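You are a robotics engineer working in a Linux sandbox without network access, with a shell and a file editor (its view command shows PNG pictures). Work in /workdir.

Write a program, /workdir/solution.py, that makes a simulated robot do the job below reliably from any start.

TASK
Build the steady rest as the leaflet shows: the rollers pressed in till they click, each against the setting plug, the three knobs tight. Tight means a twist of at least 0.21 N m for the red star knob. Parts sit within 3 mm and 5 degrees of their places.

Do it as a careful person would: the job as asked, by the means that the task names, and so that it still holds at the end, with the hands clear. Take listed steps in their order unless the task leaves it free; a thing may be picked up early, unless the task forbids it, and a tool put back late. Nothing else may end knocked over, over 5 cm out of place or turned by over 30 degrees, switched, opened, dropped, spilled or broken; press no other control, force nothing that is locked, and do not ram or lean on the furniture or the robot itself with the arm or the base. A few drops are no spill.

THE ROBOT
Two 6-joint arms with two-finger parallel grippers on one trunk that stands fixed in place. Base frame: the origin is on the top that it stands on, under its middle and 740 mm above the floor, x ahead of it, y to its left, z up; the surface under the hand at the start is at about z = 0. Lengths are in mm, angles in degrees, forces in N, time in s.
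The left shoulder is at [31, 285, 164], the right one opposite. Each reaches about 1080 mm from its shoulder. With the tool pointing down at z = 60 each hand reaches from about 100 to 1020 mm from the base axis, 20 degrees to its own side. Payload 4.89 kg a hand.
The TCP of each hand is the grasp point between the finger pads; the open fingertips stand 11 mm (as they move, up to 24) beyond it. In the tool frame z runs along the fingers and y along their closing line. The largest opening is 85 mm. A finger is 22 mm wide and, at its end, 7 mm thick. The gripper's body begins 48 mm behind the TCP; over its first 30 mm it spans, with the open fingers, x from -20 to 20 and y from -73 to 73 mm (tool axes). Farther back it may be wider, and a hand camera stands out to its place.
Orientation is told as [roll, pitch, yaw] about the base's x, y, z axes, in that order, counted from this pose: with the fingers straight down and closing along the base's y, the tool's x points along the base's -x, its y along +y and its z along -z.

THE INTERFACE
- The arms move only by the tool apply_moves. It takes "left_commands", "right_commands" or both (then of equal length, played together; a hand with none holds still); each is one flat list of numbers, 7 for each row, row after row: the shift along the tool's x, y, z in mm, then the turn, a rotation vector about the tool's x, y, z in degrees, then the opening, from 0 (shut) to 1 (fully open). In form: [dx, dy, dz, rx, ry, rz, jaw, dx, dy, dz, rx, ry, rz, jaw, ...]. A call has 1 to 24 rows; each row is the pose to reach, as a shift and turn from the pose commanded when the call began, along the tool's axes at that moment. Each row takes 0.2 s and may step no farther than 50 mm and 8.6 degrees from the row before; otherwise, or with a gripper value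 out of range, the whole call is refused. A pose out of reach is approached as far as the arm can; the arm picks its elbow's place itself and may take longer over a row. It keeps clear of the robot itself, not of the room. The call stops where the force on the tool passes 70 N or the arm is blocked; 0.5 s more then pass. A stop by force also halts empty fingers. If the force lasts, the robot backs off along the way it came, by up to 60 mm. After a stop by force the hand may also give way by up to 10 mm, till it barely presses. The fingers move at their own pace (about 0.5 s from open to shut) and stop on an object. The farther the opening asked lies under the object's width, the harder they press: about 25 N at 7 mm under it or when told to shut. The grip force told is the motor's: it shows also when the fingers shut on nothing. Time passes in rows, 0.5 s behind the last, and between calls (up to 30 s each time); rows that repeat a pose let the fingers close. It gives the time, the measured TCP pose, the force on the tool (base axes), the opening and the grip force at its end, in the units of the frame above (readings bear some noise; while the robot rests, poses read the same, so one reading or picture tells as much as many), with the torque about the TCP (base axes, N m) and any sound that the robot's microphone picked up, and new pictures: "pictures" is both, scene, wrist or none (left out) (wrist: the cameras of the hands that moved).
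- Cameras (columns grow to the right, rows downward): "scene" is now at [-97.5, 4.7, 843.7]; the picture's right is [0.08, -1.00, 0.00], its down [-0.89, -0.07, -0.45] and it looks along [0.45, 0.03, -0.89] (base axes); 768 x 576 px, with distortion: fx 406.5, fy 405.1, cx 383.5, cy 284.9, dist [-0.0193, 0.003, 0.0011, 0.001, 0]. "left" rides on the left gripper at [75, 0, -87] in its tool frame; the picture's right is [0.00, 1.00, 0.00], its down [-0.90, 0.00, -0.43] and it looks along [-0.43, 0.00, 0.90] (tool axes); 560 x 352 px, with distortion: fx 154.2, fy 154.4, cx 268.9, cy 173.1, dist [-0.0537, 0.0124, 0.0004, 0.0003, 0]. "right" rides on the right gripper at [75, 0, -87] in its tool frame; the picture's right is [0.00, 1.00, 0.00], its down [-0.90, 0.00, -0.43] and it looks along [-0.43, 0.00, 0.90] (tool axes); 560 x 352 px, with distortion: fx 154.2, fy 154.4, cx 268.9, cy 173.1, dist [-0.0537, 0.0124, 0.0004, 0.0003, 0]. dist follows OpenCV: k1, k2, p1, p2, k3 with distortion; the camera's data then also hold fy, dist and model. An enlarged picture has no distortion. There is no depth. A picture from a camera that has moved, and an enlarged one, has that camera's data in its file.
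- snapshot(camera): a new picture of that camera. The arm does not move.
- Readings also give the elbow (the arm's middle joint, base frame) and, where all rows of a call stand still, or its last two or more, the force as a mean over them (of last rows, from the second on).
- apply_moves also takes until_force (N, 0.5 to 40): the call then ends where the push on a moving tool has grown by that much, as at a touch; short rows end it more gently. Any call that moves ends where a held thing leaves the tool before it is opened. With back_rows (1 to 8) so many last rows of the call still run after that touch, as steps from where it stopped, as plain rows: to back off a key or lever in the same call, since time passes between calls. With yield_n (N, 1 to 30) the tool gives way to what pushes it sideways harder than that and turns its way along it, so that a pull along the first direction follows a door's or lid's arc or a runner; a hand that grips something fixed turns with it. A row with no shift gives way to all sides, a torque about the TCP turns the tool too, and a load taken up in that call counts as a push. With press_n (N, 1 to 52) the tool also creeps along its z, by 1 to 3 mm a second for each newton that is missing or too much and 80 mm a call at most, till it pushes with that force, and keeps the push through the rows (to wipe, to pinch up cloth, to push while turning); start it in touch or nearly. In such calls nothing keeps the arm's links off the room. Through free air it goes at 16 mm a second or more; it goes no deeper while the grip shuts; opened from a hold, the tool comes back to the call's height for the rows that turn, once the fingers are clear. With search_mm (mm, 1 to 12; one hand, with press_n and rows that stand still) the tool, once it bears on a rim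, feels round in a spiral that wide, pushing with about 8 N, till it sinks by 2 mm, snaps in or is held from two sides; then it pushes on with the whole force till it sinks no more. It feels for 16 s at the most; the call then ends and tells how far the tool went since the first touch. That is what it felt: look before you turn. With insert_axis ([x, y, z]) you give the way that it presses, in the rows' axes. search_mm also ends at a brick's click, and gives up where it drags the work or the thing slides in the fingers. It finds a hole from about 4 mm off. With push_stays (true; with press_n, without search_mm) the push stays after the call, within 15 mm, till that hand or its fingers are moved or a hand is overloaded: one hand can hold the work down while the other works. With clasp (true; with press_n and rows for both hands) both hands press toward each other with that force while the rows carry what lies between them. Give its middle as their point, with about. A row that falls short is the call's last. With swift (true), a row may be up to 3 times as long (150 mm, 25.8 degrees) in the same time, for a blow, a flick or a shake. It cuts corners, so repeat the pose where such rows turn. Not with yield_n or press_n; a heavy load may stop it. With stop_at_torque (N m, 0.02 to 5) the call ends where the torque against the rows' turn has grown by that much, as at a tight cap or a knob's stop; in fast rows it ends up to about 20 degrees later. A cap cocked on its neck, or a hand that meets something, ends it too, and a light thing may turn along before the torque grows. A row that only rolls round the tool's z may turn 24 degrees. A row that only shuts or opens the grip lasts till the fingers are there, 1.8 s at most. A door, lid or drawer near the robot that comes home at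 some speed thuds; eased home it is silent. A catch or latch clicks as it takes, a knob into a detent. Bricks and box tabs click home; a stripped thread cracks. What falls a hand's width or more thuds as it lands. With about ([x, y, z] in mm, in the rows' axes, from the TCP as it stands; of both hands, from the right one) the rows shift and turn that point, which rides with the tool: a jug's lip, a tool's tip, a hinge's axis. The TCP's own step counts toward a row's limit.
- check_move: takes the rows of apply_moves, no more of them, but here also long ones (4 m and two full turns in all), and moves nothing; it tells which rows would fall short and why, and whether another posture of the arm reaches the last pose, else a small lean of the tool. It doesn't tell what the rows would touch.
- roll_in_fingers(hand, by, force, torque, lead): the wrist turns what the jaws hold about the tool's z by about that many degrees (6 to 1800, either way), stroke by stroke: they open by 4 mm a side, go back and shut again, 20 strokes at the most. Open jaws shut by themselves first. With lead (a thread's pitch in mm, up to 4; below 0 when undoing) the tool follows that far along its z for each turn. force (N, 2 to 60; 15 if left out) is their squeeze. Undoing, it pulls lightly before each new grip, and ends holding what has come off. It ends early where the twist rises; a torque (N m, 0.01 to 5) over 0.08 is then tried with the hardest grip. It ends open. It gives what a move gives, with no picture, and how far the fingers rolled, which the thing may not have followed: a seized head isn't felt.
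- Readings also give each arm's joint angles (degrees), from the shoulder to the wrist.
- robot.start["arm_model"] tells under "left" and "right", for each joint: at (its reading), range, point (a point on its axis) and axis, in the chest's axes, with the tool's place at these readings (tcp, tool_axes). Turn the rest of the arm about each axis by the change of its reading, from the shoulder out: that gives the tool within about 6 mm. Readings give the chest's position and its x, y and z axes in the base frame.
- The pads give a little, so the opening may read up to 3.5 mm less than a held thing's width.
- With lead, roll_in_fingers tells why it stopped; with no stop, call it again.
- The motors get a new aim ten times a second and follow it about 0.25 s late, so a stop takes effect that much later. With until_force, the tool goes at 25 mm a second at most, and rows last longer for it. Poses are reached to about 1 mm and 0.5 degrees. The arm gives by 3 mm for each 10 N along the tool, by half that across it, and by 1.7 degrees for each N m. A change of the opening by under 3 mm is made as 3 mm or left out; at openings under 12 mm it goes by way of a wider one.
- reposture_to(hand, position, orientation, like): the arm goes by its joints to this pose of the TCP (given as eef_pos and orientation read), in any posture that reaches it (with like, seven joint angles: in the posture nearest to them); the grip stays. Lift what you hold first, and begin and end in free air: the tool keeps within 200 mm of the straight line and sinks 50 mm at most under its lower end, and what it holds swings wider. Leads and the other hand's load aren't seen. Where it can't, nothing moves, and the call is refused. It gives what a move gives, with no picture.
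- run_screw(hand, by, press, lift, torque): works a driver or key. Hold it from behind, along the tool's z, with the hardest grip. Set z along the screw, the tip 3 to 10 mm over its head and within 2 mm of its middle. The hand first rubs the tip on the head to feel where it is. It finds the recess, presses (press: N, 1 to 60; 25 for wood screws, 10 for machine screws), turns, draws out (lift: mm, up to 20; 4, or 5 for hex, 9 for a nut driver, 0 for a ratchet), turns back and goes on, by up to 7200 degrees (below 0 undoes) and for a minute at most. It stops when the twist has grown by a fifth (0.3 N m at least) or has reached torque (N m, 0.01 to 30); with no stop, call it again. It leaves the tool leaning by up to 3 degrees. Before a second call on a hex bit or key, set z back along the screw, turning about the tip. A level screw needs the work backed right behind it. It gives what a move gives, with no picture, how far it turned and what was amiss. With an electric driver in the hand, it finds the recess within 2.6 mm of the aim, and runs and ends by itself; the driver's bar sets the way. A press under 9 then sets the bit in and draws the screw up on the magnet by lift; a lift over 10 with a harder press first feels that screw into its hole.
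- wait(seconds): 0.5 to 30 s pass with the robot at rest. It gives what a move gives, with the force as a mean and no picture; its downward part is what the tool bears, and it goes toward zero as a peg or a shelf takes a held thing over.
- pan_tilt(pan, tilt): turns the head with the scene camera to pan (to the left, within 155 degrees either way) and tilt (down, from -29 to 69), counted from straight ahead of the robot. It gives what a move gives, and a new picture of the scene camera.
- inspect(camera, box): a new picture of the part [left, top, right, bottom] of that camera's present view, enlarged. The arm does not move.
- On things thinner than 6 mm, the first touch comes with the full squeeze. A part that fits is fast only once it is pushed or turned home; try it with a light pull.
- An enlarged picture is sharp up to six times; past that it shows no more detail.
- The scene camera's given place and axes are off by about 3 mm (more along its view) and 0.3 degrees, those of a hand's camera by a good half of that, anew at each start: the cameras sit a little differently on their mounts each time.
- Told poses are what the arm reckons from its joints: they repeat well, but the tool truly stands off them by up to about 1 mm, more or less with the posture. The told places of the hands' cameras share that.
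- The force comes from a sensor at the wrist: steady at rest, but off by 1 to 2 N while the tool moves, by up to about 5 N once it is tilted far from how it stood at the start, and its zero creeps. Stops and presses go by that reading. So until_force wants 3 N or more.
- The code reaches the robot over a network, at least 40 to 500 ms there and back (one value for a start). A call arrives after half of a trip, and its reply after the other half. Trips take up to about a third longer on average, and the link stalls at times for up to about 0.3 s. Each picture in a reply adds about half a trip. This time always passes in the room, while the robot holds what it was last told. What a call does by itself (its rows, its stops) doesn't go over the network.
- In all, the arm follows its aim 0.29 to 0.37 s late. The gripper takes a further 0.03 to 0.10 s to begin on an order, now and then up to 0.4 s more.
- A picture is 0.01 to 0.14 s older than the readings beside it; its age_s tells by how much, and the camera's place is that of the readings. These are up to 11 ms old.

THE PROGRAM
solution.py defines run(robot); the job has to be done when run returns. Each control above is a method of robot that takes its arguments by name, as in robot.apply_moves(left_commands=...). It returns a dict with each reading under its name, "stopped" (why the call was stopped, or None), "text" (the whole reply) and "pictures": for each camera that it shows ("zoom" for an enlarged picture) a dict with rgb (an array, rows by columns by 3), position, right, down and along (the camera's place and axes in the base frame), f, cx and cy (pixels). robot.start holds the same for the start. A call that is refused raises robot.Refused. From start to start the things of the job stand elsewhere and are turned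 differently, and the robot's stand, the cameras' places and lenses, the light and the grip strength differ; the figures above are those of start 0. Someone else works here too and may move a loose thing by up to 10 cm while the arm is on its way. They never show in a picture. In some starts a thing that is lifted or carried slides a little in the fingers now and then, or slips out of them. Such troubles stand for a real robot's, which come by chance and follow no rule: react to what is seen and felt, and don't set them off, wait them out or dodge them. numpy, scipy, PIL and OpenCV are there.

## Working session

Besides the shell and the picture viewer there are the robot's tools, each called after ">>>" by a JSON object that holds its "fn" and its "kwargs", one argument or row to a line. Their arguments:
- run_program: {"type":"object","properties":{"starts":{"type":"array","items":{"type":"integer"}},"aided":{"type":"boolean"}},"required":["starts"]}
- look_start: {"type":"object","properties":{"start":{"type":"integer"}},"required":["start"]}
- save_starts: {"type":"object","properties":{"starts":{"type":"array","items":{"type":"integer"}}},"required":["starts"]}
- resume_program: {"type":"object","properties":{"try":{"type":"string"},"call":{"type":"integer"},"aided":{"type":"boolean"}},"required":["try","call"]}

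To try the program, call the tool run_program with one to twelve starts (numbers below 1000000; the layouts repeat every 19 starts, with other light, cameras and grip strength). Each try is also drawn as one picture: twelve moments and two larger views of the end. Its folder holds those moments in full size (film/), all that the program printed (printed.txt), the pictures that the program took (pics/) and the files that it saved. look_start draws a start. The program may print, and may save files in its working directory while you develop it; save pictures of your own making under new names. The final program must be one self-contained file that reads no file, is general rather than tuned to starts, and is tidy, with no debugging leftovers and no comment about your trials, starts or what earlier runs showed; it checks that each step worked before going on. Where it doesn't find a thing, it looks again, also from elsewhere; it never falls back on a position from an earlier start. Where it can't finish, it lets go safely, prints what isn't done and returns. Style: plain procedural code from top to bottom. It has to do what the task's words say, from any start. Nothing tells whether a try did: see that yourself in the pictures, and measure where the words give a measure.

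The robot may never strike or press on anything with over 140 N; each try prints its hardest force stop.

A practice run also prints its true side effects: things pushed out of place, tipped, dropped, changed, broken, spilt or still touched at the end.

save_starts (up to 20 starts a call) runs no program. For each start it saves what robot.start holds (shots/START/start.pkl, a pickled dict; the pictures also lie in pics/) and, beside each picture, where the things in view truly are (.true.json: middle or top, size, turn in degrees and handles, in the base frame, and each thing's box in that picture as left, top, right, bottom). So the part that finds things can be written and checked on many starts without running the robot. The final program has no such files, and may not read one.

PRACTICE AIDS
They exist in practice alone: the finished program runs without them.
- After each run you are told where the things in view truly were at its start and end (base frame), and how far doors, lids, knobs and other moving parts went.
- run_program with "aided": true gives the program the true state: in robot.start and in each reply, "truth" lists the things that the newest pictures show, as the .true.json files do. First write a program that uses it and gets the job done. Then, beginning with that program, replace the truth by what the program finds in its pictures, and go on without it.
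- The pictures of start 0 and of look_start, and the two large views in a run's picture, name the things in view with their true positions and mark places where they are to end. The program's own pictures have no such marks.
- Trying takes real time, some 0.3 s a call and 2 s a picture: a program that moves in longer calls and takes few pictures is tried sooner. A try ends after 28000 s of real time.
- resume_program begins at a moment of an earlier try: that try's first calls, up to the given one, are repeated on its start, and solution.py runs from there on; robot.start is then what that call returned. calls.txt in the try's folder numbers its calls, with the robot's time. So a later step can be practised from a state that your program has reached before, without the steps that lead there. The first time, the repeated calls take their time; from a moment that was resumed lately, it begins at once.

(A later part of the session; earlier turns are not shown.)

View /workdir/view/m0.png

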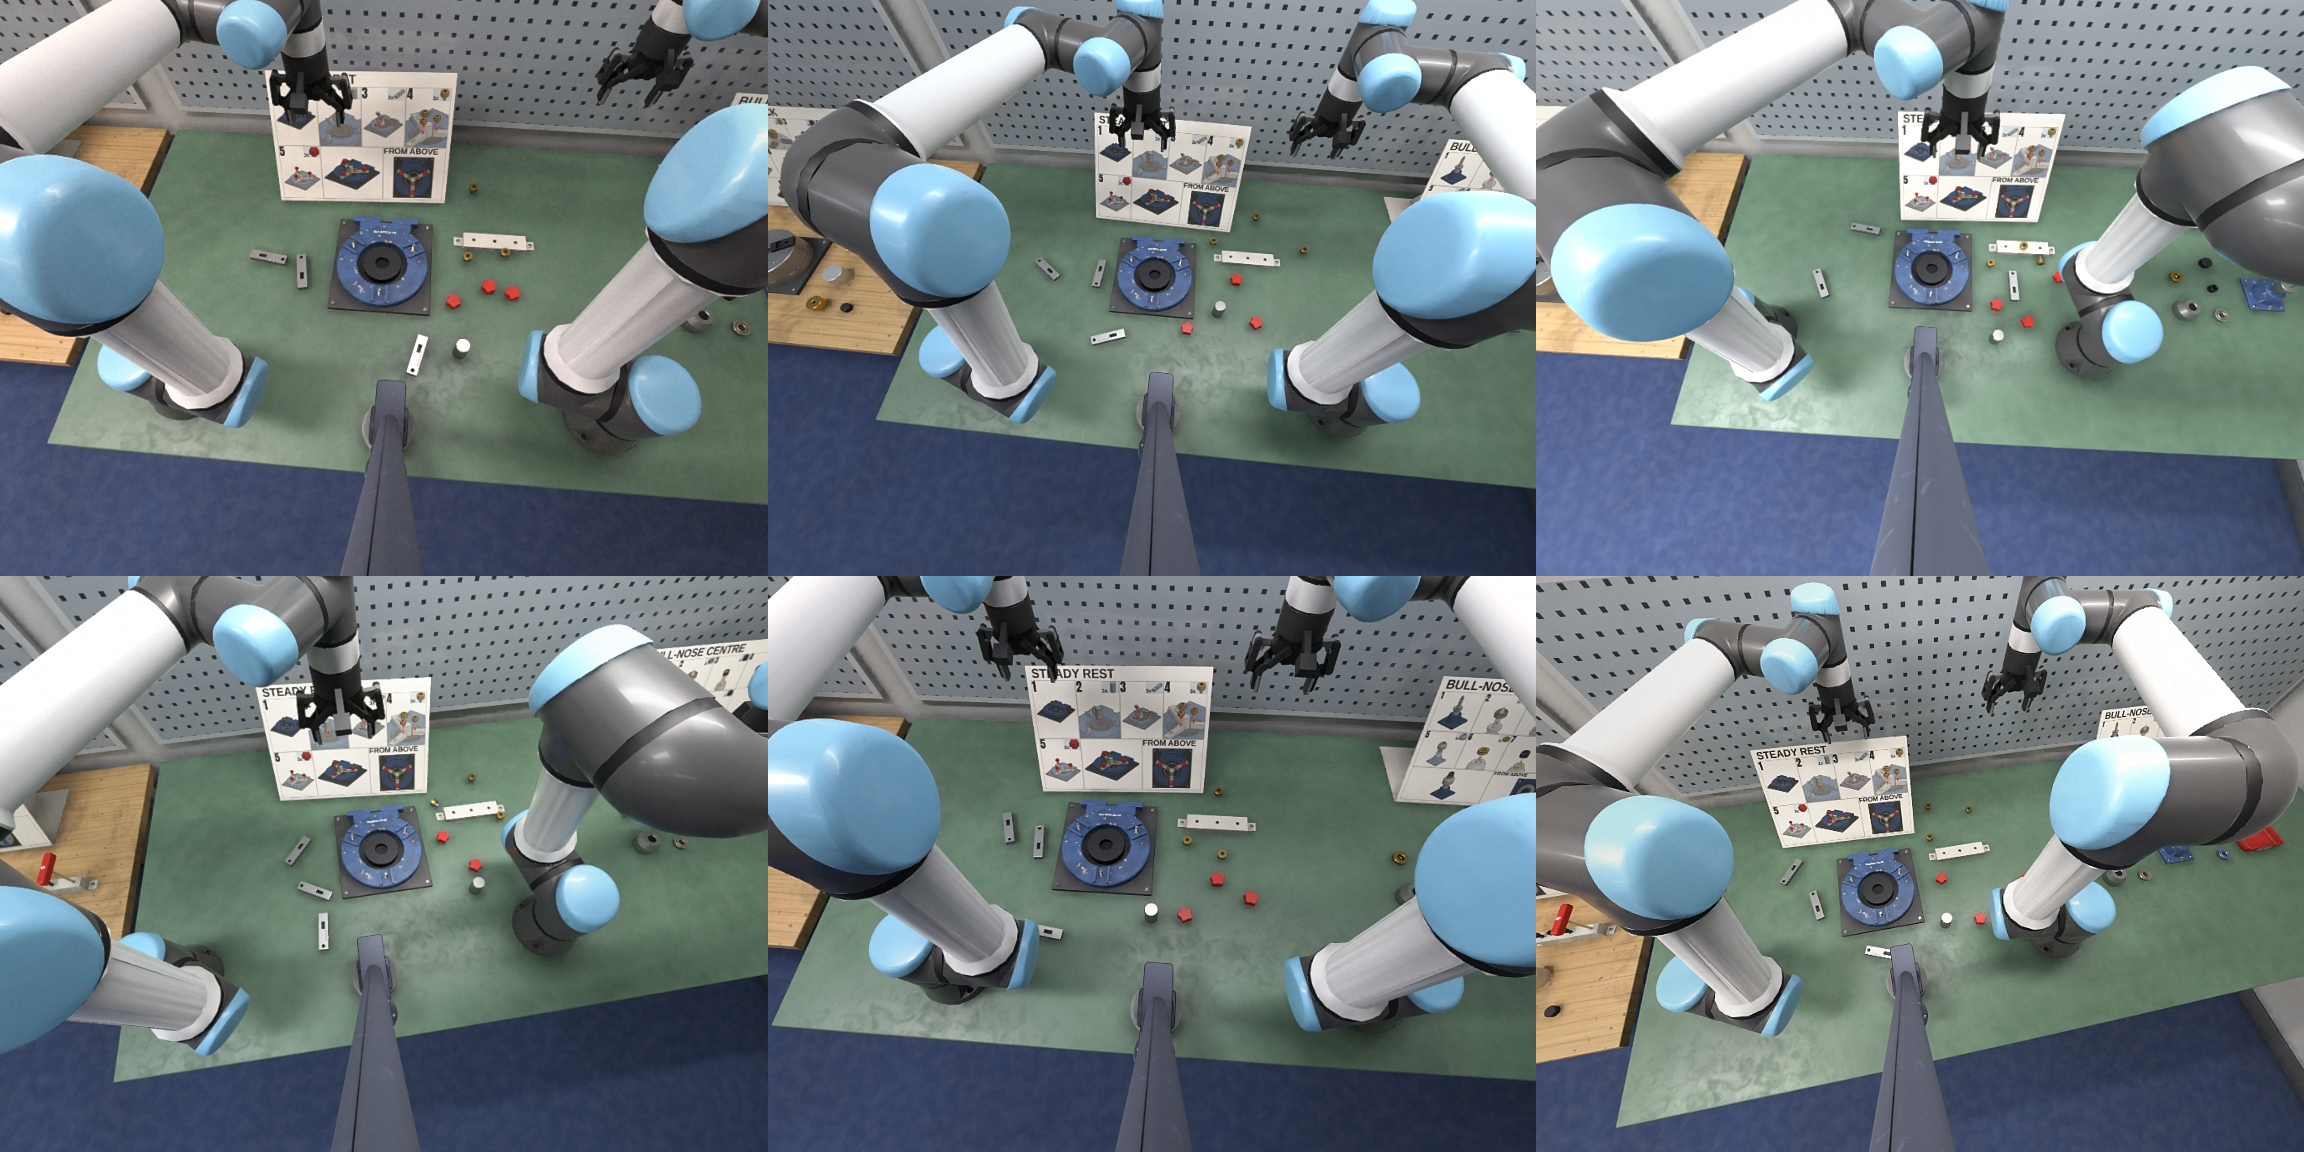

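View /workdir/view/m1.png

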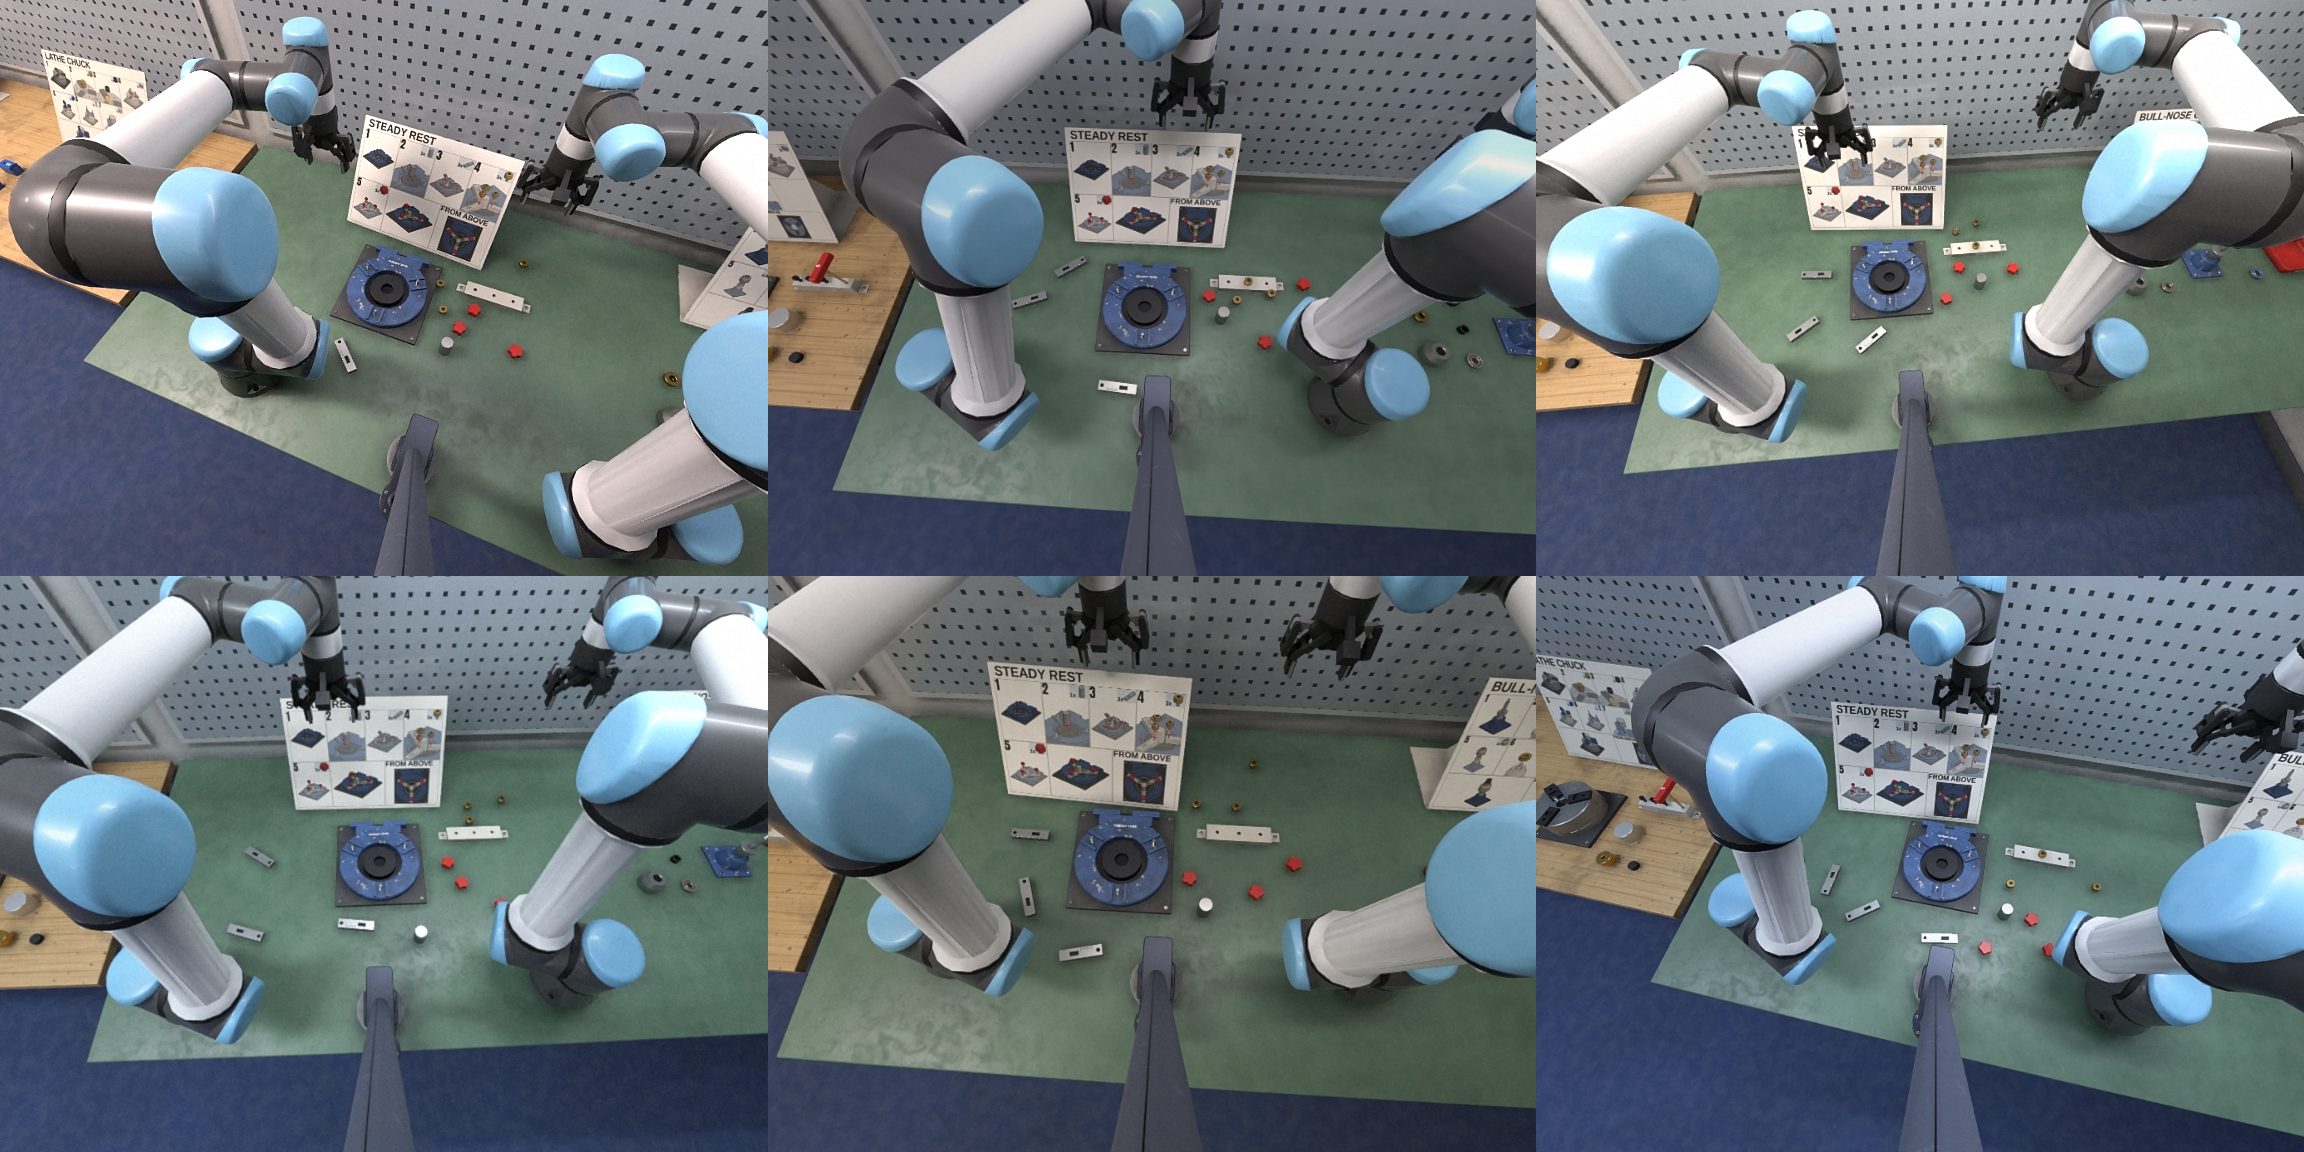

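View /workdir/view/m2.png

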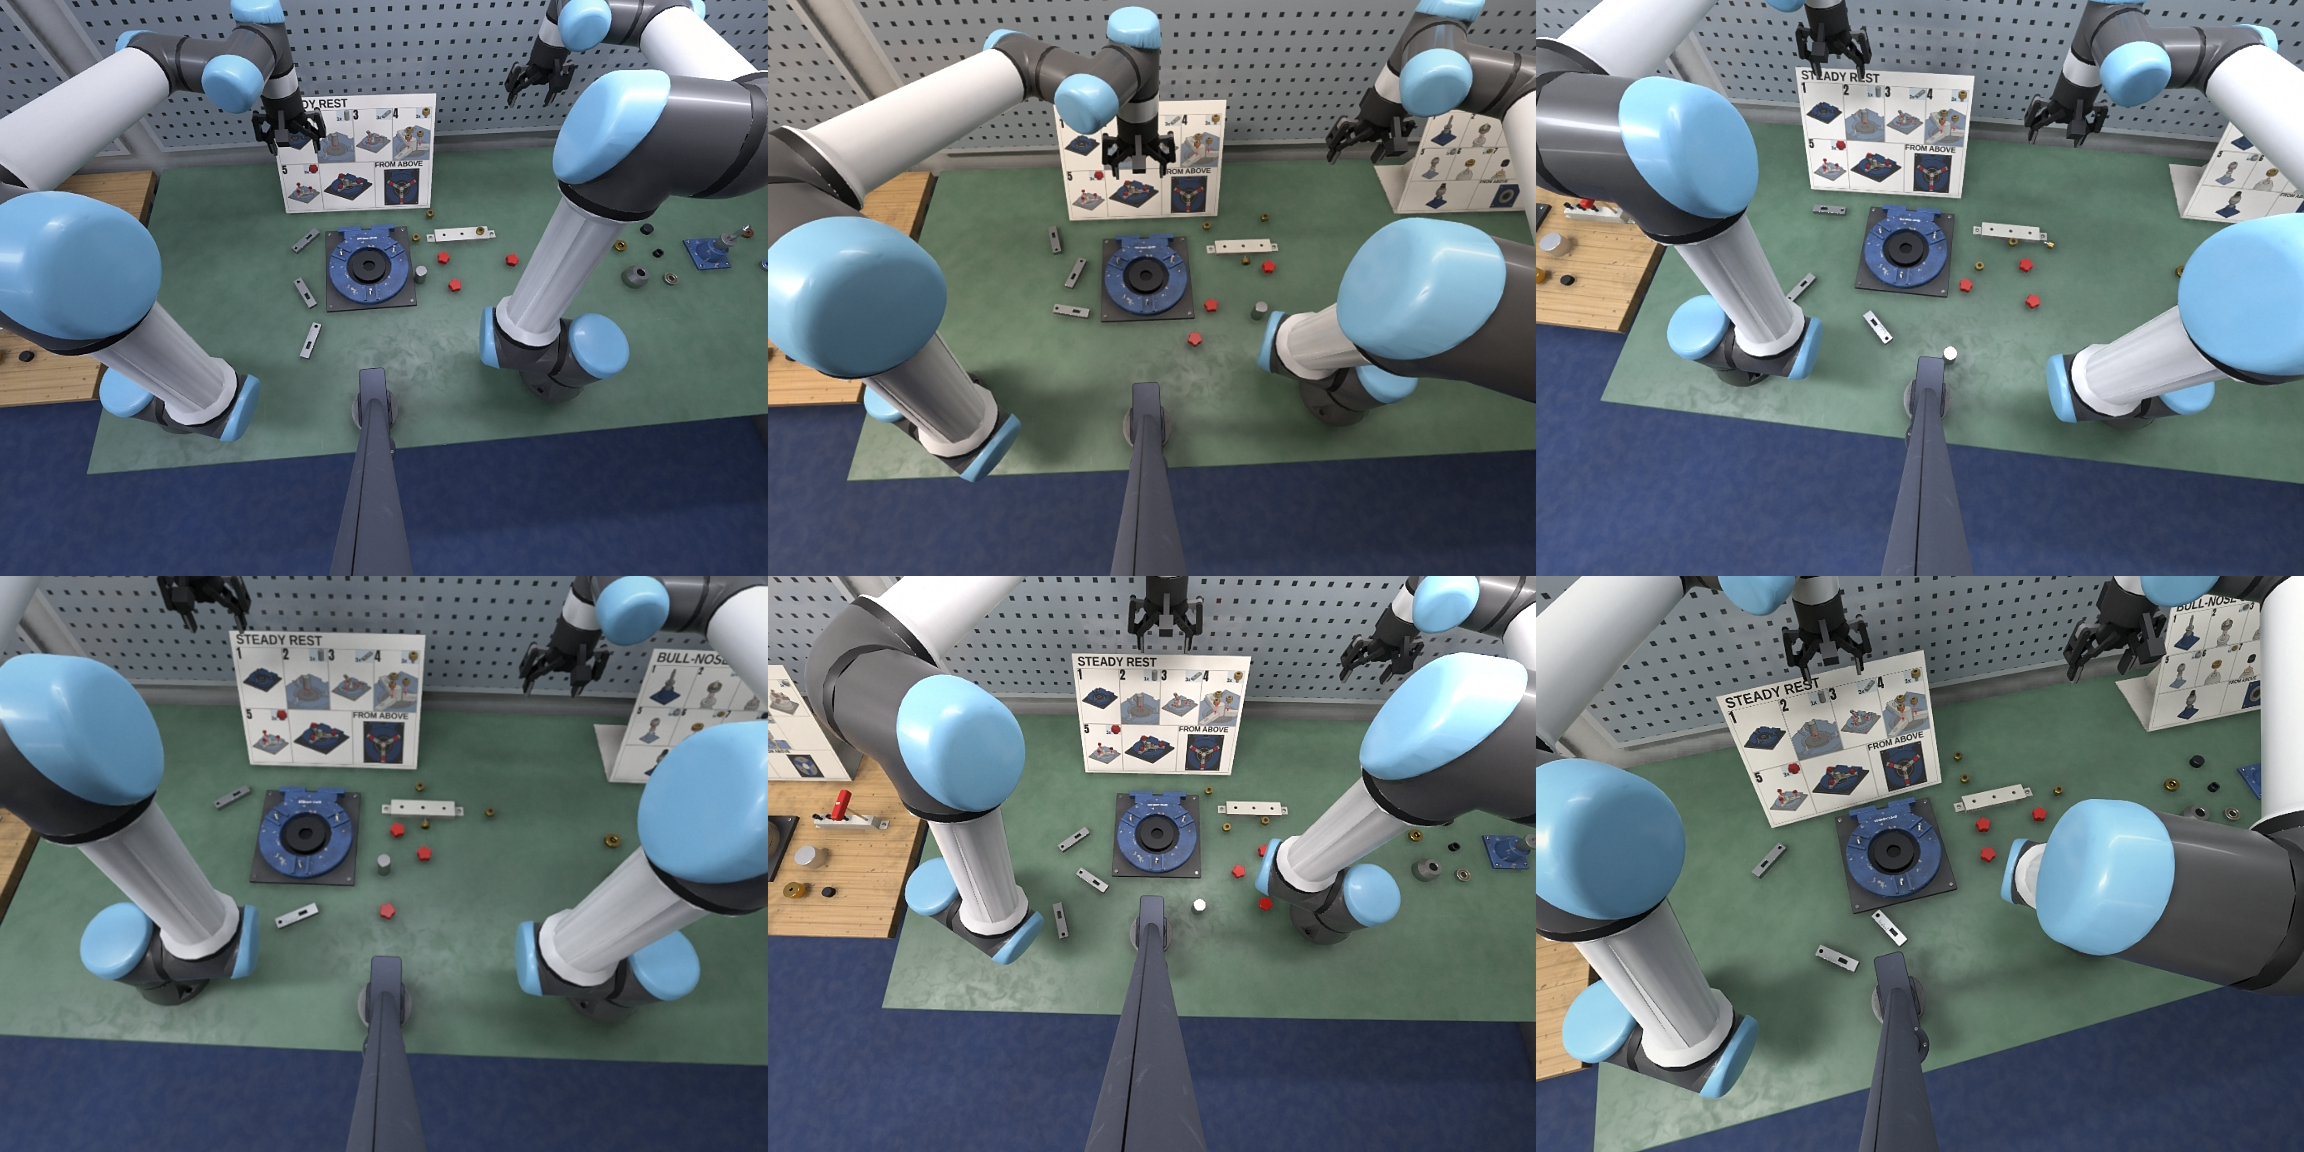

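```bash
cd /workdir; python3 -c "
import json,pickle
for i in range(19):
    seen={}
    for c in ['scene','left','right']:
        for t in json.load(open(f'shots/{i}/pics/000_{c}.true.json'))['things']:
            seen[(t['name'],tuple(t['centre']))]=t
    d=pickle.load(open(f'shots/{i}/start.pkl','rb'))
    print('---',i,d['left_eef_pos'],d['right_eef_pos'],d['left_orientation'],d['right_orientation'],d['head pan, tilt'],d['pictures']['scene']['position'],d['pictures']['scene']['f'],d['pictures']['left']['f'],d['pictures']['right']['f'])
    for k in sorted(seen):
        t=seen[k]
        if t['name'] in ('setting plug','slotted arm','bronze roller','red star knob','leaflet'):
            print('   ',t['name'],t['centre'],t['size'] if t['name']=='leaflet' or t['tilt'] else '',t['yaw'],t['tilt'],t['foot_top_z'], {a:b for a,b in t.items() if a not in ('name','centre','size','yaw','tilt','foot_top_z','box')} or '')
"
cat > solution.py <<'E'
import numpy as np
from PIL import Image
def run(robot):
    print([m for m in dir(robot) if not m.startswith('_')])
    for box in ([255,85,450,225],[258,100,352,165],[345,100,445,165],[265,155,365,222],[350,155,445,222],[280,218,395,325],[395,200,505,300],[220,220,300,290],[360,280,500,360]):
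        r=robot.inspect(camera='scene',box=box)
        p=r['pictures']['zoom']
        print({a:(b if a!='rgb' else b.shape) for a,b in p.items()})
        print(r['text'])
    print(r.keys())
E
```

```text
--- 0 [530.7, 182.6, 285.1] [614.7, -420.5, 301.8] [0.0, -0.1, 0.0] [0.0, 0.0, 0.0] [4.4, 63.4] [-97.5   4.7 843.7] 406.5 154.2 154.2
    bronze roller [399.0, -158.0, 12.0]  -180.0 0 [0.0, 24.0] 
    bronze roller [417.0, -247.0, 12.0]  69.0 0 [0.0, 24.0] 
    bronze roller [608.0, -177.0, 12.0]  46.0 0 [0.0, 24.0] 
    leaflet [649.0, 110.0, 133.0] [420.0, 193.0, 265.0] -87.0 0 [0.0, 265.0] 
    red star knob [281.0, -125.0, 12.0]  -56.0 0 [0.0, 24.0] 
    red star knob [311.0, -258.0, 12.0]  -140.0 0 [0.0, 24.0] 
    red star knob [324.0, -205.0, 12.0]  5.0 0 [0.0, 24.0] 
    setting plug [169.0, -140.0, 26.0]  -123.0 0 [0.0, 52.0] 
    slotted arm [155.0, -50.0, 7.0]  -14.0 0 [0.0, 14.0] 
    slotted arm [336.0, 226.0, 7.0]  -169.0 0 [0.0, 14.0] 
    slotted arm [367.0, 312.0, 7.0]  82.0 0 [0.0, 14.0] 
--- 1 [553.8, 88.4, 303.5] [579.5, -315.9, 295.5] [0.0, 0.0, 0.0] [0.0, 0.0, 0.0] [5.4, 62.3] [-96.4   5.9 844.9] 335.2 154.2 154.2
    bronze roller [492.0, -391.0, 12.0]  -162.0 0 [0.0, 24.0] 
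    bronze roller [498.0, -124.0, 12.0]  27.0 0 [0.0, 24.0] 
    bronze roller [603.0, -256.0, 12.0]  119.0 0 [0.0, 24.0] 
    leaflet [652.0, 30.0, 133.0] [420.0, 193.0, 265.0] -92.0 0 [0.0, 265.0] 
    red star knob [215.0, -57.0, 12.0]  -95.0 0 [0.0, 24.0] 
    red star knob [248.0, -238.0, 12.0]  7.0 0 [0.0, 24.0] 
    red star knob [373.0, -189.0, 12.0]  -90.0 0 [0.0, 24.0] 
    setting plug [272.0, -138.0, 26.0]  -23.0 0 [0.0, 52.0] 
    slotted arm [175.0, 145.0, 7.0]  -70.0 0 [0.0, 14.0] 
    slotted arm [362.0, 199.0, 7.0]  -4.0 0 [0.0, 14.0] 
    slotted arm [363.0, 352.0, 7.0]  -128.0 0 [0.0, 14.0] 
--- 2 [385.8, -46.0, 338.5] [311.1, -783.4, 306.3] [0.0, 0.0, 0.0] [-0.1, 0.0, 0.0] [3.0, 68.6] [-104.1    2.9  838.3] 318.1 154.2 154.2
    bronze roller [291.0, -177.0, 12.0]  41.0 0 [0.0, 24.0] 
    bronze roller [311.0, -324.0, 11.0] [22.0, 22.0, 24.0] -88.0 90 [-3.0, 25.0] 
    bronze roller [350.0, -275.0, 16.0]  -90.0 0 [4.0, 28.0] 
    leaflet [536.0, -116.0, 133.0] [420.0, 193.0, 265.0] -88.0 0 [0.0, 265.0] 
    leaflet [549.0, -950.0, 133.0] [420.0, 193.0, 265.0] -90.0 0 [0.0, 265.0] 
    red star knob [123.0, -271.0, 12.0]  -86.0 0 [0.0, 24.0] 
    red star knob [166.0, -190.0, 12.0]  -32.0 0 [0.0, 24.0] 
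    red star knob [259.0, -370.0, 12.0]  64.0 0 [0.0, 24.0] 
    setting plug [75.0, -184.0, 26.0]  -114.0 0 [0.0, 52.0] 
    slotted arm [209.0, 302.0, 7.0]  -154.0 0 [0.0, 14.0] 
    slotted arm [229.0, -242.0, 7.0]  -178.0 0 [0.0, 14.0] 
    slotted arm [392.0, 195.0, 7.0]  -100.0 0 [0.0, 14.0] 
--- 3 [388.2, -7.0, 359.3] [283.3, -762.1, 265.5] [0.0, 0.0, 0.0] [-0.1, 0.0, 0.0] [-8.4, 65.4] [-100.5   -8.9  841.5] 353.0 154.2 154.2
    bronze roller [369.0, -398.0, 12.0]  143.0 0 [0.0, 24.0] 
    bronze roller [438.0, -232.0, 11.0] [22.0, 22.0, 24.0] 131.0 90 [-2.0, 24.0] 
    bronze roller [508.0, -354.0, 12.0]  -131.0 0 [0.0, 24.0] 
    leaflet [598.0, -16.0, 133.0] [420.0, 193.0, 265.0] -95.0 0 [0.0, 265.0] 
    leaflet [599.0, -1000.0, 133.0] [420.0, 193.0, 265.0] -90.0 0 [0.0, 265.0] 
    red star knob [234.0, -292.0, 12.0]  163.0 0 [0.0, 24.0] 
    red star knob [275.0, -448.0, 12.0]  -73.0 0 [0.0, 24.0] 
    red star knob [328.0, -228.0, 12.0]  -48.0 0 [0.0, 24.0] 
    setting plug [175.0, -278.0, 26.0]  -91.0 0 [0.0, 52.0] 
    slotted arm [123.0, 107.0, 7.0]  -4.0 0 [0.0, 14.0] 
    slotted arm [229.0, 121.0, 7.0]  -119.0 0 [0.0, 14.0] 
    slotted arm [348.0, 158.0, 7.0]  -38.0 0 [0.0, 14.0] 
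--- 4 [567.4, 285.0, 326.5] [527.2, -192.3, 356.9] [0.0, 0.1, 0.0] [0.0, 0.0, 0.0] [3.6, 62.6] [-96.5   4.  844.5] 396.6 154.2 154.2
    bronze roller [357.0, -134.0, 12.0]  -165.0 0 [0.0, 24.0] 
    bronze roller [390.0, -51.0, 12.0]  179.0 0 [0.0, 24.0] 
    bronze roller [543.0, -128.0, 12.0]  98.0 0 [0.0, 24.0] 
    leaflet [632.0, 124.0, 133.0] [420.0, 193.0, 265.0] -87.0 0 [0.0, 265.0] 
    red star knob [202.0, -51.0, 12.0]  -138.0 0 [0.0, 24.0] 
    red star knob [251.0, -197.0, 12.0]  -28.0 0 [0.0, 24.0] 
    red star knob [292.0, -123.0, 12.0]  -160.0 0 [0.0, 24.0] 
    setting plug [197.0, 23.0, 26.0]  -4.0 0 [0.0, 52.0] 
    slotted arm [148.0, 256.0, 7.0]  -98.0 0 [0.0, 14.0] 
    slotted arm [370.0, 307.0, 7.0]  -172.0 0 [0.0, 14.0] 
    slotted arm [406.0, 391.0, 7.0]  18.0 0 [0.0, 14.0] 
--- 5 [558.5, 48.4, 317.7] [560.2, -363.7, 343.1] [0.0, 0.0, 0.0] [0.1, -0.1, 0.0] [-10.6, 62.0] [-96.8 -11.8 845.2] 309.6 154.2 154.2
    bronze roller [413.0, -142.0, 12.0]  -71.0 0 [0.0, 24.0] 
    bronze roller [497.0, -292.0, 12.0]  111.0 0 [0.0, 24.0] 
    bronze roller [535.0, -162.0, 12.0]  90.0 0 [0.0, 24.0] 
    leaflet [552.0, 107.0, 133.0] [420.0, 193.0, 265.0] -93.0 0 [0.0, 265.0] 
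    red star knob [126.0, -227.0, 12.0]  -177.0 0 [0.0, 24.0] 
    red star knob [266.0, -147.0, 12.0]  8.0 0 [0.0, 24.0] 
    setting plug [135.0, -131.0, 26.0]  31.0 0 [0.0, 52.0] 
    slotted arm [85.0, 52.0, 7.0]  -111.0 0 [0.0, 14.0] 
    slotted arm [252.0, 219.0, 7.0]  -166.0 0 [0.0, 14.0] 
    slotted arm [373.0, 292.0, 7.0]  -35.0 0 [0.0, 14.0] 
--- 6 [507.6, 400.1, 257.4] [551.4, -103.1, 264.0] [0.0, 0.0, 0.0] [0.0, 0.0, 0.0] [21.1, 58.9] [-96.6  24.4 848.8] 366.4 154.2 154.2
    bronze roller [359.0, 38.0, 12.0]  166.0 0 [0.0, 24.0] 
    bronze roller [432.0, 66.0, 12.0]  41.0 0 [0.0, 24.0] 
    bronze roller [577.0, -129.0, 12.0]  153.0 0 [0.0, 24.0] 
    leaflet [636.0, 177.0, 133.0] [420.0, 193.0, 265.0] -95.0 0 [0.0, 265.0] 
    red star knob [315.0, -155.0, 12.0]  -64.0 0 [0.0, 24.0] 
    red star knob [326.0, -14.0, 12.0]  -104.0 0 [0.0, 24.0] 
    red star knob [388.0, -36.0, 12.0]  44.0 0 [0.0, 24.0] 
    setting plug [263.0, 4.0, 26.0]  62.0 0 [0.0, 52.0] 
    slotted arm [163.0, 222.0, 7.0]  -133.0 0 [0.0, 14.0] 
--- 7 [559.9, -32.8, 328.8] [490.3, -622.5, 280.4] [0.0, 0.0, 0.0] [-0.1, -0.1, 0.1] [2.9, 63.0] [-96.9   3.1 844.2] 355.4 154.2 154.2
    bronze roller [296.0, -193.0, 12.0]  98.0 0 [0.0, 24.0] 
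    bronze roller [319.0, -283.0, 12.0]  -170.0 0 [0.0, 24.0] 
    bronze roller [350.0, -225.0, 16.0]  -90.0 0 [4.0, 28.0] 
    leaflet [549.0, -900.0, 133.0] [420.0, 193.0, 265.0] -90.0 0 [0.0, 265.0] 
    leaflet [559.0, 40.0, 133.0] [420.0, 193.0, 265.0] -90.0 0 [0.0, 265.0] 
    red star knob [188.0, -255.0, 12.0]  10.0 0 [0.0, 24.0] 
    red star knob [305.0, -122.0, 12.0]  82.0 0 [0.0, 24.0] 
    red star knob [352.0, -371.0, 12.0]  -137.0 0 [0.0, 24.0] 
    setting plug [248.0, -152.0, 26.0]  60.0 0 [0.0, 52.0] 
    slotted arm [64.0, 91.0, 7.0]  -94.0 0 [0.0, 14.0] 
    slotted arm [272.0, 339.0, 7.0]  -68.0 0 [0.0, 14.0] 
    slotted arm [376.0, 248.0, 7.0]  127.0 0 [0.0, 14.0] 
--- 8 [548.0, 120.4, 282.2] [611.2, -422.7, 305.1] [0.0, 0.0, 0.0] [0.0, 0.0, 0.0] [-4.6, 62.6] [-96.6  -5.1 844.6] 326.6 154.2 154.2
    bronze roller [450.0, -225.0, 16.0]  -90.0 0 [4.0, 28.0] 
    bronze roller [518.0, -176.0, 12.0] [22.0, 22.0, 24.0] -86.0 180 [0.0, 24.0] 
    bronze roller [539.0, -241.0, 12.0]  147.0 0 [0.0, 24.0] 
    leaflet [648.0, 64.0, 133.0] [420.0, 193.0, 265.0] -95.0 0 [0.0, 265.0] 
    red star knob [284.0, -114.0, 12.0]  73.0 0 [0.0, 24.0] 
    red star knob [364.0, -320.0, 12.0]  89.0 0 [0.0, 24.0] 
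    red star knob [382.0, -164.0, 12.0]  177.0 0 [0.0, 24.0] 
    setting plug [324.0, -215.0, 26.0]  68.0 0 [0.0, 52.0] 
    slotted arm [186.0, 98.0, 7.0]  -52.0 0 [0.0, 14.0] 
    slotted arm [233.0, 280.0, 7.0]  125.0 0 [0.0, 14.0] 
    slotted arm [398.0, 253.0, 7.0]  -94.0 0 [0.0, 14.0] 
--- 9 [554.8, 83.0, 328.7] [628.0, -467.8, 292.9] [0.0, 0.0, 0.0] [0.0, 0.0, 0.0] [-2.2, 61.4] [-94.6  -2.6 845. ] 362.5 154.2 154.2
    bronze roller [490.0, -267.0, 12.0]  -153.0 0 [0.0, 24.0] 
    bronze roller [541.0, -270.0, 12.0]  142.0 0 [0.0, 24.0] 
    bronze roller [561.0, -372.0, 12.0]  152.0 0 [0.0, 24.0] 
    leaflet [650.0, 17.0, 133.0] [420.0, 193.0, 265.0] -91.0 0 [0.0, 265.0] 
    red star knob [232.0, -307.0, 12.0]  173.0 0 [0.0, 24.0] 
    red star knob [297.0, -218.0, 12.0]  -83.0 0 [0.0, 24.0] 
    red star knob [357.0, -189.0, 12.0]  164.0 0 [0.0, 24.0] 
    setting plug [162.0, -99.0, 26.0]  40.0 0 [0.0, 52.0] 
    slotted arm [187.0, 320.0, 7.0]  73.0 0 [0.0, 14.0] 
    slotted arm [198.0, 52.0, 7.0]  -97.0 0 [0.0, 14.0] 
    slotted arm [398.0, 313.0, 7.0]  56.0 0 [0.0, 14.0] 
--- 10 [548.1, 119.7, 309.8] [502.6, -249.1, 342.2] [0.0, 0.0, 0.0] [0.0, 0.0, 0.0] [3.4, 66.2] [-100.9    3.5  840.7] 401.4 154.2 154.2
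    bronze roller [419.0, -170.0, 12.0]  -168.0 0 [0.0, 24.0] 
    bronze roller [422.0, -74.0, 12.0]  -93.0 0 [0.0, 24.0] 
    bronze roller [550.0, -217.0, 12.0]  -156.0 0 [0.0, 24.0] 
    leaflet [517.0, 174.0, 133.0] [420.0, 193.0, 265.0] -93.0 0 [0.0, 265.0] 
    red star knob [205.0, -207.0, 12.0]  160.0 0 [0.0, 24.0] 
    red star knob [229.0, -62.0, 12.0]  -43.0 0 [0.0, 24.0] 
    red star knob [277.0, -296.0, 12.0]  80.0 0 [0.0, 24.0] 
    setting plug [160.0, -94.0, 26.0]  -140.0 0 [0.0, 52.0] 
    slotted arm [53.0, 157.0, 7.0]  102.0 0 [0.0, 14.0] 
    slotted arm [168.0, 290.0, 7.0]  -160.0 0 [0.0, 14.0] 
    slotted arm [322.0, 312.0, 7.0]  -91.0 0 [0.0, 14.0] 
--- 11 [558.4, 49.8, 296.3] [490.0, -456.2, 366.9] [0.0, 0.0, 0.1] [0.0, 0.0, 0.0] [11.9, 62.8] [-98.1  13.  844.3] 339.5 154.2 154.2
    bronze roller [294.0, -147.0, 12.0]  4.0 0 [0.0, 24.0] 
    bronze roller [332.0, -370.0, 12.0]  3.0 0 [0.0, 24.0] 
    bronze roller [400.0, -225.0, 16.0]  -90.0 0 [4.0, 28.0] 
    leaflet [553.0, 177.0, 133.0] [420.0, 193.0, 265.0] -85.0 0 [0.0, 265.0] 
    red star knob [113.0, -102.0, 12.0]  84.0 0 [0.0, 24.0] 
    red star knob [139.0, -256.0, 12.0]  -88.0 0 [0.0, 24.0] 
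    red star knob [208.0, -208.0, 12.0]  -130.0 0 [0.0, 24.0] 
    setting plug [211.0, -139.0, 26.0]  -29.0 0 [0.0, 52.0] 
    slotted arm [115.0, 10.0, 7.0]  -79.0 0 [0.0, 14.0] 
    slotted arm [145.0, 216.0, 7.0]  -53.0 0 [0.0, 14.0] 
    slotted arm [212.0, 325.0, 7.0]  -4.0 0 [0.0, 14.0] 
--- 12 [544.3, 136.2, 263.4] [664.7, -434.4, 262.6] [0.0, 0.0, 0.0] [0.0, 0.0, 0.0] [-4.7, 63.6] [-97.8  -5.2 843.5] 358.1 154.2 154.2
    bronze roller [444.0, -145.0, 12.0]  153.0 0 [0.0, 24.0] 
    bronze roller [450.0, -325.0, 16.0]  -90.0 0 [4.0, 28.0] 
    bronze roller [523.0, -196.0, 12.0]  81.0 0 [0.0, 24.0] 
    leaflet [658.0, 6.0, 133.0] [420.0, 193.0, 265.0] -92.0 0 [0.0, 265.0] 
    red star knob [291.0, -228.0, 12.0]  -11.0 0 [0.0, 24.0] 
    red star knob [354.0, -394.0, 12.0]  -112.0 0 [0.0, 24.0] 
    red star knob [375.0, -211.0, 12.0]  -114.0 0 [0.0, 24.0] 
    setting plug [323.0, -141.0, 26.0]  -96.0 0 [0.0, 52.0] 
    slotted arm [175.0, 143.0, 7.0]  159.0 0 [0.0, 14.0] 
    slotted arm [304.0, 159.0, 7.0]  -152.0 0 [0.0, 14.0] 
    slotted arm [465.0, 160.0, 7.0]  -46.0 0 [0.0, 14.0] 
--- 13 [475.0, -1.7, 271.0] [471.0, -444.6, 301.1] [0.0, 0.0, 0.1] [0.0, 0.0, 0.0] [-2.3, 62.3] [-96.1  -2.6 844.9] 368.8 154.2 154.2
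    bronze roller [408.0, -275.0, 11.0] [22.0, 22.0, 24.0] -91.0 90 [-2.0, 24.0] 
    bronze roller [518.0, -183.0, 12.0]  -135.0 0 [0.0, 24.0] 
    bronze roller [542.0, -350.0, 12.0]  31.0 0 [0.0, 24.0] 
    leaflet [659.0, -10.0, 133.0] [420.0, 193.0, 265.0] -90.0 0 [0.0, 265.0] 
    red star knob [191.0, -119.0, 12.0]  87.0 0 [0.0, 24.0] 
    red star knob [277.0, -167.0, 12.0]  -87.0 0 [0.0, 24.0] 
    red star knob [381.0, -330.0, 12.0]  -29.0 0 [0.0, 24.0] 
    setting plug [253.0, -279.0, 26.0]  25.0 0 [0.0, 52.0] 
    slotted arm [278.0, 177.0, 7.0]  -102.0 0 [0.0, 14.0] 
    slotted arm [387.0, 172.0, 7.0]  158.0 0 [0.0, 14.0] 
    slotted arm [494.0, 236.0, 7.0]  14.0 0 [0.0, 14.0] 
--- 14 [622.8, 260.5, 304.0] [520.5, -210.6, 266.9] [0.0, 0.0, 0.1] [-0.1, -0.1, -0.1] [6.4, 65.6] [-100.4    6.6  841.3] 371.9 154.2 154.2
    bronze roller [335.0, -97.0, 12.0]  -54.0 0 [0.0, 24.0] 
    bronze roller [415.0, -180.0, 12.0]  123.0 0 [0.0, 24.0] 
    bronze roller [424.0, -273.0, 11.0] [22.0, 22.0, 24.0] 160.0 90 [-4.0, 26.0] 
    leaflet [639.0, 174.0, 133.0] [420.0, 193.0, 265.0] -88.0 0 [0.0, 265.0] 
    red star knob [256.0, -229.0, 12.0]  83.0 0 [0.0, 24.0] 
    red star knob [280.0, -67.0, 12.0]  -29.0 0 [0.0, 24.0] 
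    red star knob [352.0, -213.0, 12.0]  -45.0 0 [0.0, 24.0] 
    setting plug [100.0, -39.0, 26.0]  32.0 0 [0.0, 52.0] 
    slotted arm [153.0, 132.0, 7.0]  45.0 0 [0.0, 14.0] 
    slotted arm [231.0, 335.0, 7.0]  -32.0 0 [0.0, 14.0] 
    slotted arm [468.0, 313.0, 7.0]  90.0 0 [0.0, 14.0] 
--- 15 [622.9, 337.8, 345.1] [566.1, -303.0, 267.7] [0.0, 0.0, 0.1] [0.0, 0.0, 0.0] [2.4, 63.9] [-98.    2.5 843.1] 416.1 154.2 154.2
    bronze roller [409.0, -81.0, 11.0] [22.0, 22.0, 24.0] -90.0 90 [-2.0, 24.0] 
    bronze roller [441.0, -231.0, 12.0]  112.0 0 [0.0, 24.0] 
    bronze roller [507.0, -68.0, 12.0]  171.0 0 [0.0, 24.0] 
    leaflet [668.0, 150.0, 133.0] [420.0, 193.0, 265.0] -90.0 0 [0.0, 265.0] 
    red star knob [188.0, 1.0, 12.0]  105.0 0 [0.0, 24.0] 
    red star knob [326.0, -77.0, 12.0]  -85.0 0 [0.0, 24.0] 
    red star knob [384.0, -16.0, 12.0]  -69.0 0 [0.0, 24.0] 
    setting plug [290.0, 12.0, 26.0]  -42.0 0 [0.0, 52.0] 
    slotted arm [174.0, 189.0, 7.0]  -64.0 0 [0.0, 14.0] 
    slotted arm [466.0, 384.0, 7.0]  -53.0 0 [0.0, 14.0] 
--- 16 [560.7, -14.8, 327.3] [560.1, -475.8, 262.1] [0.0, 0.1, 0.0] [0.0, 0.0, 0.0] [0.9, 70.0] [-1.057e+02  8.000e-01  8.370e+02] 338.3 154.2 154.2
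    bronze roller [288.0, -196.0, 12.0]  0.0 0 [0.0, 24.0] 
    bronze roller [309.0, -301.0, 12.0]  47.0 0 [0.0, 24.0] 
    bronze roller [400.0, -152.0, 12.0]  174.0 0 [0.0, 24.0] 
    leaflet [559.0, -10.0, 133.0] [420.0, 193.0, 265.0] -90.0 0 [0.0, 265.0] 
    red star knob [81.0, -281.0, 12.0]  -121.0 0 [0.0, 24.0] 
    red star knob [164.0, -220.0, 12.0]  1.0 0 [0.0, 24.0] 
    red star knob [221.0, -292.0, 12.0]  -104.0 0 [0.0, 24.0] 
    setting plug [67.0, -113.0, 26.0]  -69.0 0 [0.0, 52.0] 
    slotted arm [31.0, 223.0, 7.0]  18.0 0 [0.0, 14.0] 
    slotted arm [135.0, 153.0, 7.0]  -123.0 0 [0.0, 14.0] 
    slotted arm [248.0, 211.0, 7.0]  -50.0 0 [0.0, 14.0] 
--- 17 [561.2, -18.4, 306.4] [397.9, -454.9, 351.0] [0.0, 0.0, 0.1] [0.0, -0.1, 0.0] [-14.2, 64.9] [-101.   -15.   842.1] 414.0 154.2 154.2
    bronze roller [378.0, -479.0, 12.0]  7.0 0 [0.0, 24.0] 
    bronze roller [466.0, -271.0, 12.0]  -93.0 0 [0.0, 24.0] 
    bronze roller [537.0, -275.0, 12.0]  40.0 0 [0.0, 24.0] 
    leaflet [561.0, -1.0, 133.0] [420.0, 193.0, 265.0] -86.0 0 [0.0, 265.0] 
    red star knob [257.0, -262.0, 12.0]  83.0 0 [0.0, 24.0] 
    red star knob [327.0, -411.0, 12.0]  104.0 0 [0.0, 24.0] 
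    red star knob [332.0, -275.0, 12.0]  44.0 0 [0.0, 24.0] 
    setting plug [218.0, -320.0, 26.0]  151.0 0 [0.0, 52.0] 
    slotted arm [112.0, 102.0, 7.0]  -127.0 0 [0.0, 14.0] 
    slotted arm [148.0, -13.0, 7.0]  -151.0 0 [0.0, 14.0] 
    slotted arm [367.0, 214.0, 7.0]  131.0 0 [0.0, 14.0] 
--- 18 [528.0, 190.2, 330.6] [614.0, -255.5, 278.2] [0.0, 0.1, -0.1] [0.0, 0.0, 0.0] [11.5, 59.2] [-93.8  13.4 848.5] 317.5 154.2 154.2
    bronze roller [255.0, -176.0, 12.0]  -46.0 0 [0.0, 24.0] 
    bronze roller [271.0, -106.0, 12.0]  121.0 0 [0.0, 24.0] 
    bronze roller [302.0, -17.0, 12.0]  -92.0 0 [0.0, 24.0] 
    leaflet [559.0, 140.0, 133.0] [420.0, 193.0, 265.0] -90.0 0 [0.0, 265.0] 
    red star knob [94.0, 37.0, 12.0]  97.0 0 [0.0, 24.0] 
    red star knob [101.0, -154.0, 12.0]  55.0 0 [0.0, 24.0] 
    red star knob [138.0, -26.0, 12.0]  -90.0 0 [0.0, 24.0] 
    setting plug [183.0, -141.0, 26.0]  -23.0 0 [0.0, 52.0] 
    slotted arm [80.0, 147.0, 7.0]  -138.0 0 [0.0, 14.0] 
    slotted arm [366.0, 416.0, 7.0]  -66.0 0 [0.0, 14.0] 
    slotted arm [406.0, 257.0, 7.0]  111.0 0 [0.0, 14.0] 
```

>>> {"fn": "run_program", "kwargs": {
  "starts": [4],
  "aided": true
}}

```text
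start 4: the program ran to its end; ended at 6 s after 9 calls; force stops 0; side effects: none; picture: runs/002_start4/film.png
truly, at the start (base frame, mm): setting plug middle [197.0, 23.0, 26.0], turned -4.0 degrees; slotted arm middle [148.0, 256.0, 7.0], turned -98.0 degrees; slotted arm middle [406.0, 391.0, 7.0], turned 18.0 degrees; slotted arm middle [370.0, 307.0, 7.0], turned -172.0 degrees; bronze roller middle [390.0, -51.0, 12.0], turned 179.0 degrees; red star knob middle [202.0, -51.0, 12.0], turned -138.0 degrees; bronze roller middle [357.0, -134.0, 12.0], turned -165.0 degrees; red star knob middle [292.0, -123.0, 12.0], turned -160.0 degrees; bronze roller middle [543.0, -128.0, 12.0], turned 98.0 degrees; red star knob middle [251.0, -197.0, 12.0], turned -28.0 degrees; leaflet middle [632.0, 124.0, 133.0], turned -87.0 degrees
truly, at the end (base frame, mm): setting plug middle [197.0, 23.0, 26.0], turned -4.0 degrees; slotted arm middle [148.0, 256.0, 7.0], turned -98.0 degrees; slotted arm middle [406.0, 391.0, 7.0], turned 18.0 degrees; slotted arm middle [370.0, 307.0, 7.0], turned -172.0 degrees; bronze roller middle [390.0, -51.0, 12.0], turned 179.0 degrees; red star knob middle [202.0, -51.0, 12.0], turned -138.0 degrees; bronze roller middle [357.0, -134.0, 12.0], turned -165.0 degrees; red star knob middle [292.0, -123.0, 12.0], turned -160.0 degrees; bronze roller middle [543.0, -128.0, 12.0], turned 98.0 degrees; red star knob middle [251.0, -197.0, 12.0], turned -28.0 degrees; leaflet middle [632.0, 124.0, 133.0], turned -87.0 degrees
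sition': array([-96.5,   4. , 844.5]), 'right': array([ 0.0635, -0.998 ,  0.    ]), 'down': array([-0.8862, -0.0564, -0.4599]), 'along': array([ 0.4589,  0.0292, -0.888 ]), 'f': 3207.7, 'cx': 1023.4, 'cy': 1532.3, 'age_s': 0.031, 'rgb': (576, 768, 3)}
8.09 times; it has an f, cx and cy of its own
{'position': array([-96.5,   4. , 844.5]), 'right': array([ 0.0635, -0.998 ,  0.    ]), 'down': array([-0.8862, -0.0564, -0.4599]), 'along': array([ 0.4589,  0.0292, -0.888 ]), 'f': 3031.9, 'cx': 296.3, 'cy': 1462.5, 'age_s': 0.022, 'rgb': (576, 768, 3)}
7.64 times; it has an f, cx and cy of its own
{'position': array([-96.5,   4. , 844.5]), 'right': array([ 0.0635, -0.998 ,  0.    ]), 'down': array([-0.8862, -0.0564, -0.4599]), 'along': array([ 0.4589,  0.0292, -0.888 ]), 'f': 3024.4, 'cx': 909.0, 'cy': 1028.5, 'age_s': 0.034, 'rgb': (576, 768, 3)}
7.63 times; it has an f, cx and cy of its own
{'position': array([-96.5,   4. , 844.5]), 'right': array([ 0.0635, -0.998 ,  0.    ]), 'down': array([-0.8862, -0.0564, -0.4599]), 'along': array([ 0.4589,  0.0292, -0.888 ]), 'f': 3196.4, 'cx': 271.3, 'cy': 1069.7, 'age_s': 0.033, 'rgb': (576, 768, 3)}
8.06 times; it has an f, cx and cy of its own
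{'position': array([-96.5,   4. , 844.5]), 'right': array([ 0.0635, -0.998 ,  0.    ]), 'down': array([-0.8862, -0.0564, -0.4599]), 'along': array([ 0.4589,  0.0292, -0.888 ]), 'f': 2122.5, 'cx': 630.9, 'cy': 360.4, 'age_s': 0.035, 'rgb': (576, 768, 3)}
5.35 times; it has an f, cx and cy of its own
{'position': array([-96.5,   4. , 844.5]), 'right': array([ 0.0635, -0.998 ,  0.    ]), 'down': array([-0.8862, -0.0564, -0.4599]), 'along': array([ 0.4589,  0.0292, -0.888 ]), 'f': 2270.2, 'cx': 2.6, 'cy': 489.0, 'age_s': 0.036, 'rgb': (576, 768, 3)}
5.72 times; it has an f, cx and cy of its own
{'position': array([-96.5,   4. , 844.5]), 'right': array([ 0.0635, -0.998 ,  0.    ]), 'down': array([-0.8862, -0.0564, -0.4599]), 'along': array([ 0.4589,  0.0292, -0.888 ]), 'f': 3235.1, 'cx': 1395.5, 'cy': 534.4, 'age_s': 0.024, 'rgb': (576, 768, 3)}
8.16 times; it has an f, cx and cy of its own
{'position': array([-96.5,   4. , 844.5]), 'right': array([ 0.0635, -0.998 ,  0.    ]), 'down': array([-0.8862, -0.0564, -0.4599]), 'along': array([ 0.4589,  0.0292, -0.888 ]), 'f': 2173.4, 'cx': 128.7, 'cy': 94.9, 'age_s': 0.039, 'rgb': (576, 768, 3)}
5.48 times; it has an f, cx and cy of its own
dict_keys(['stopped', 'text', '5.48 times; it has an f, cx and cy of its own', 'truth', 'pictures'])
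```

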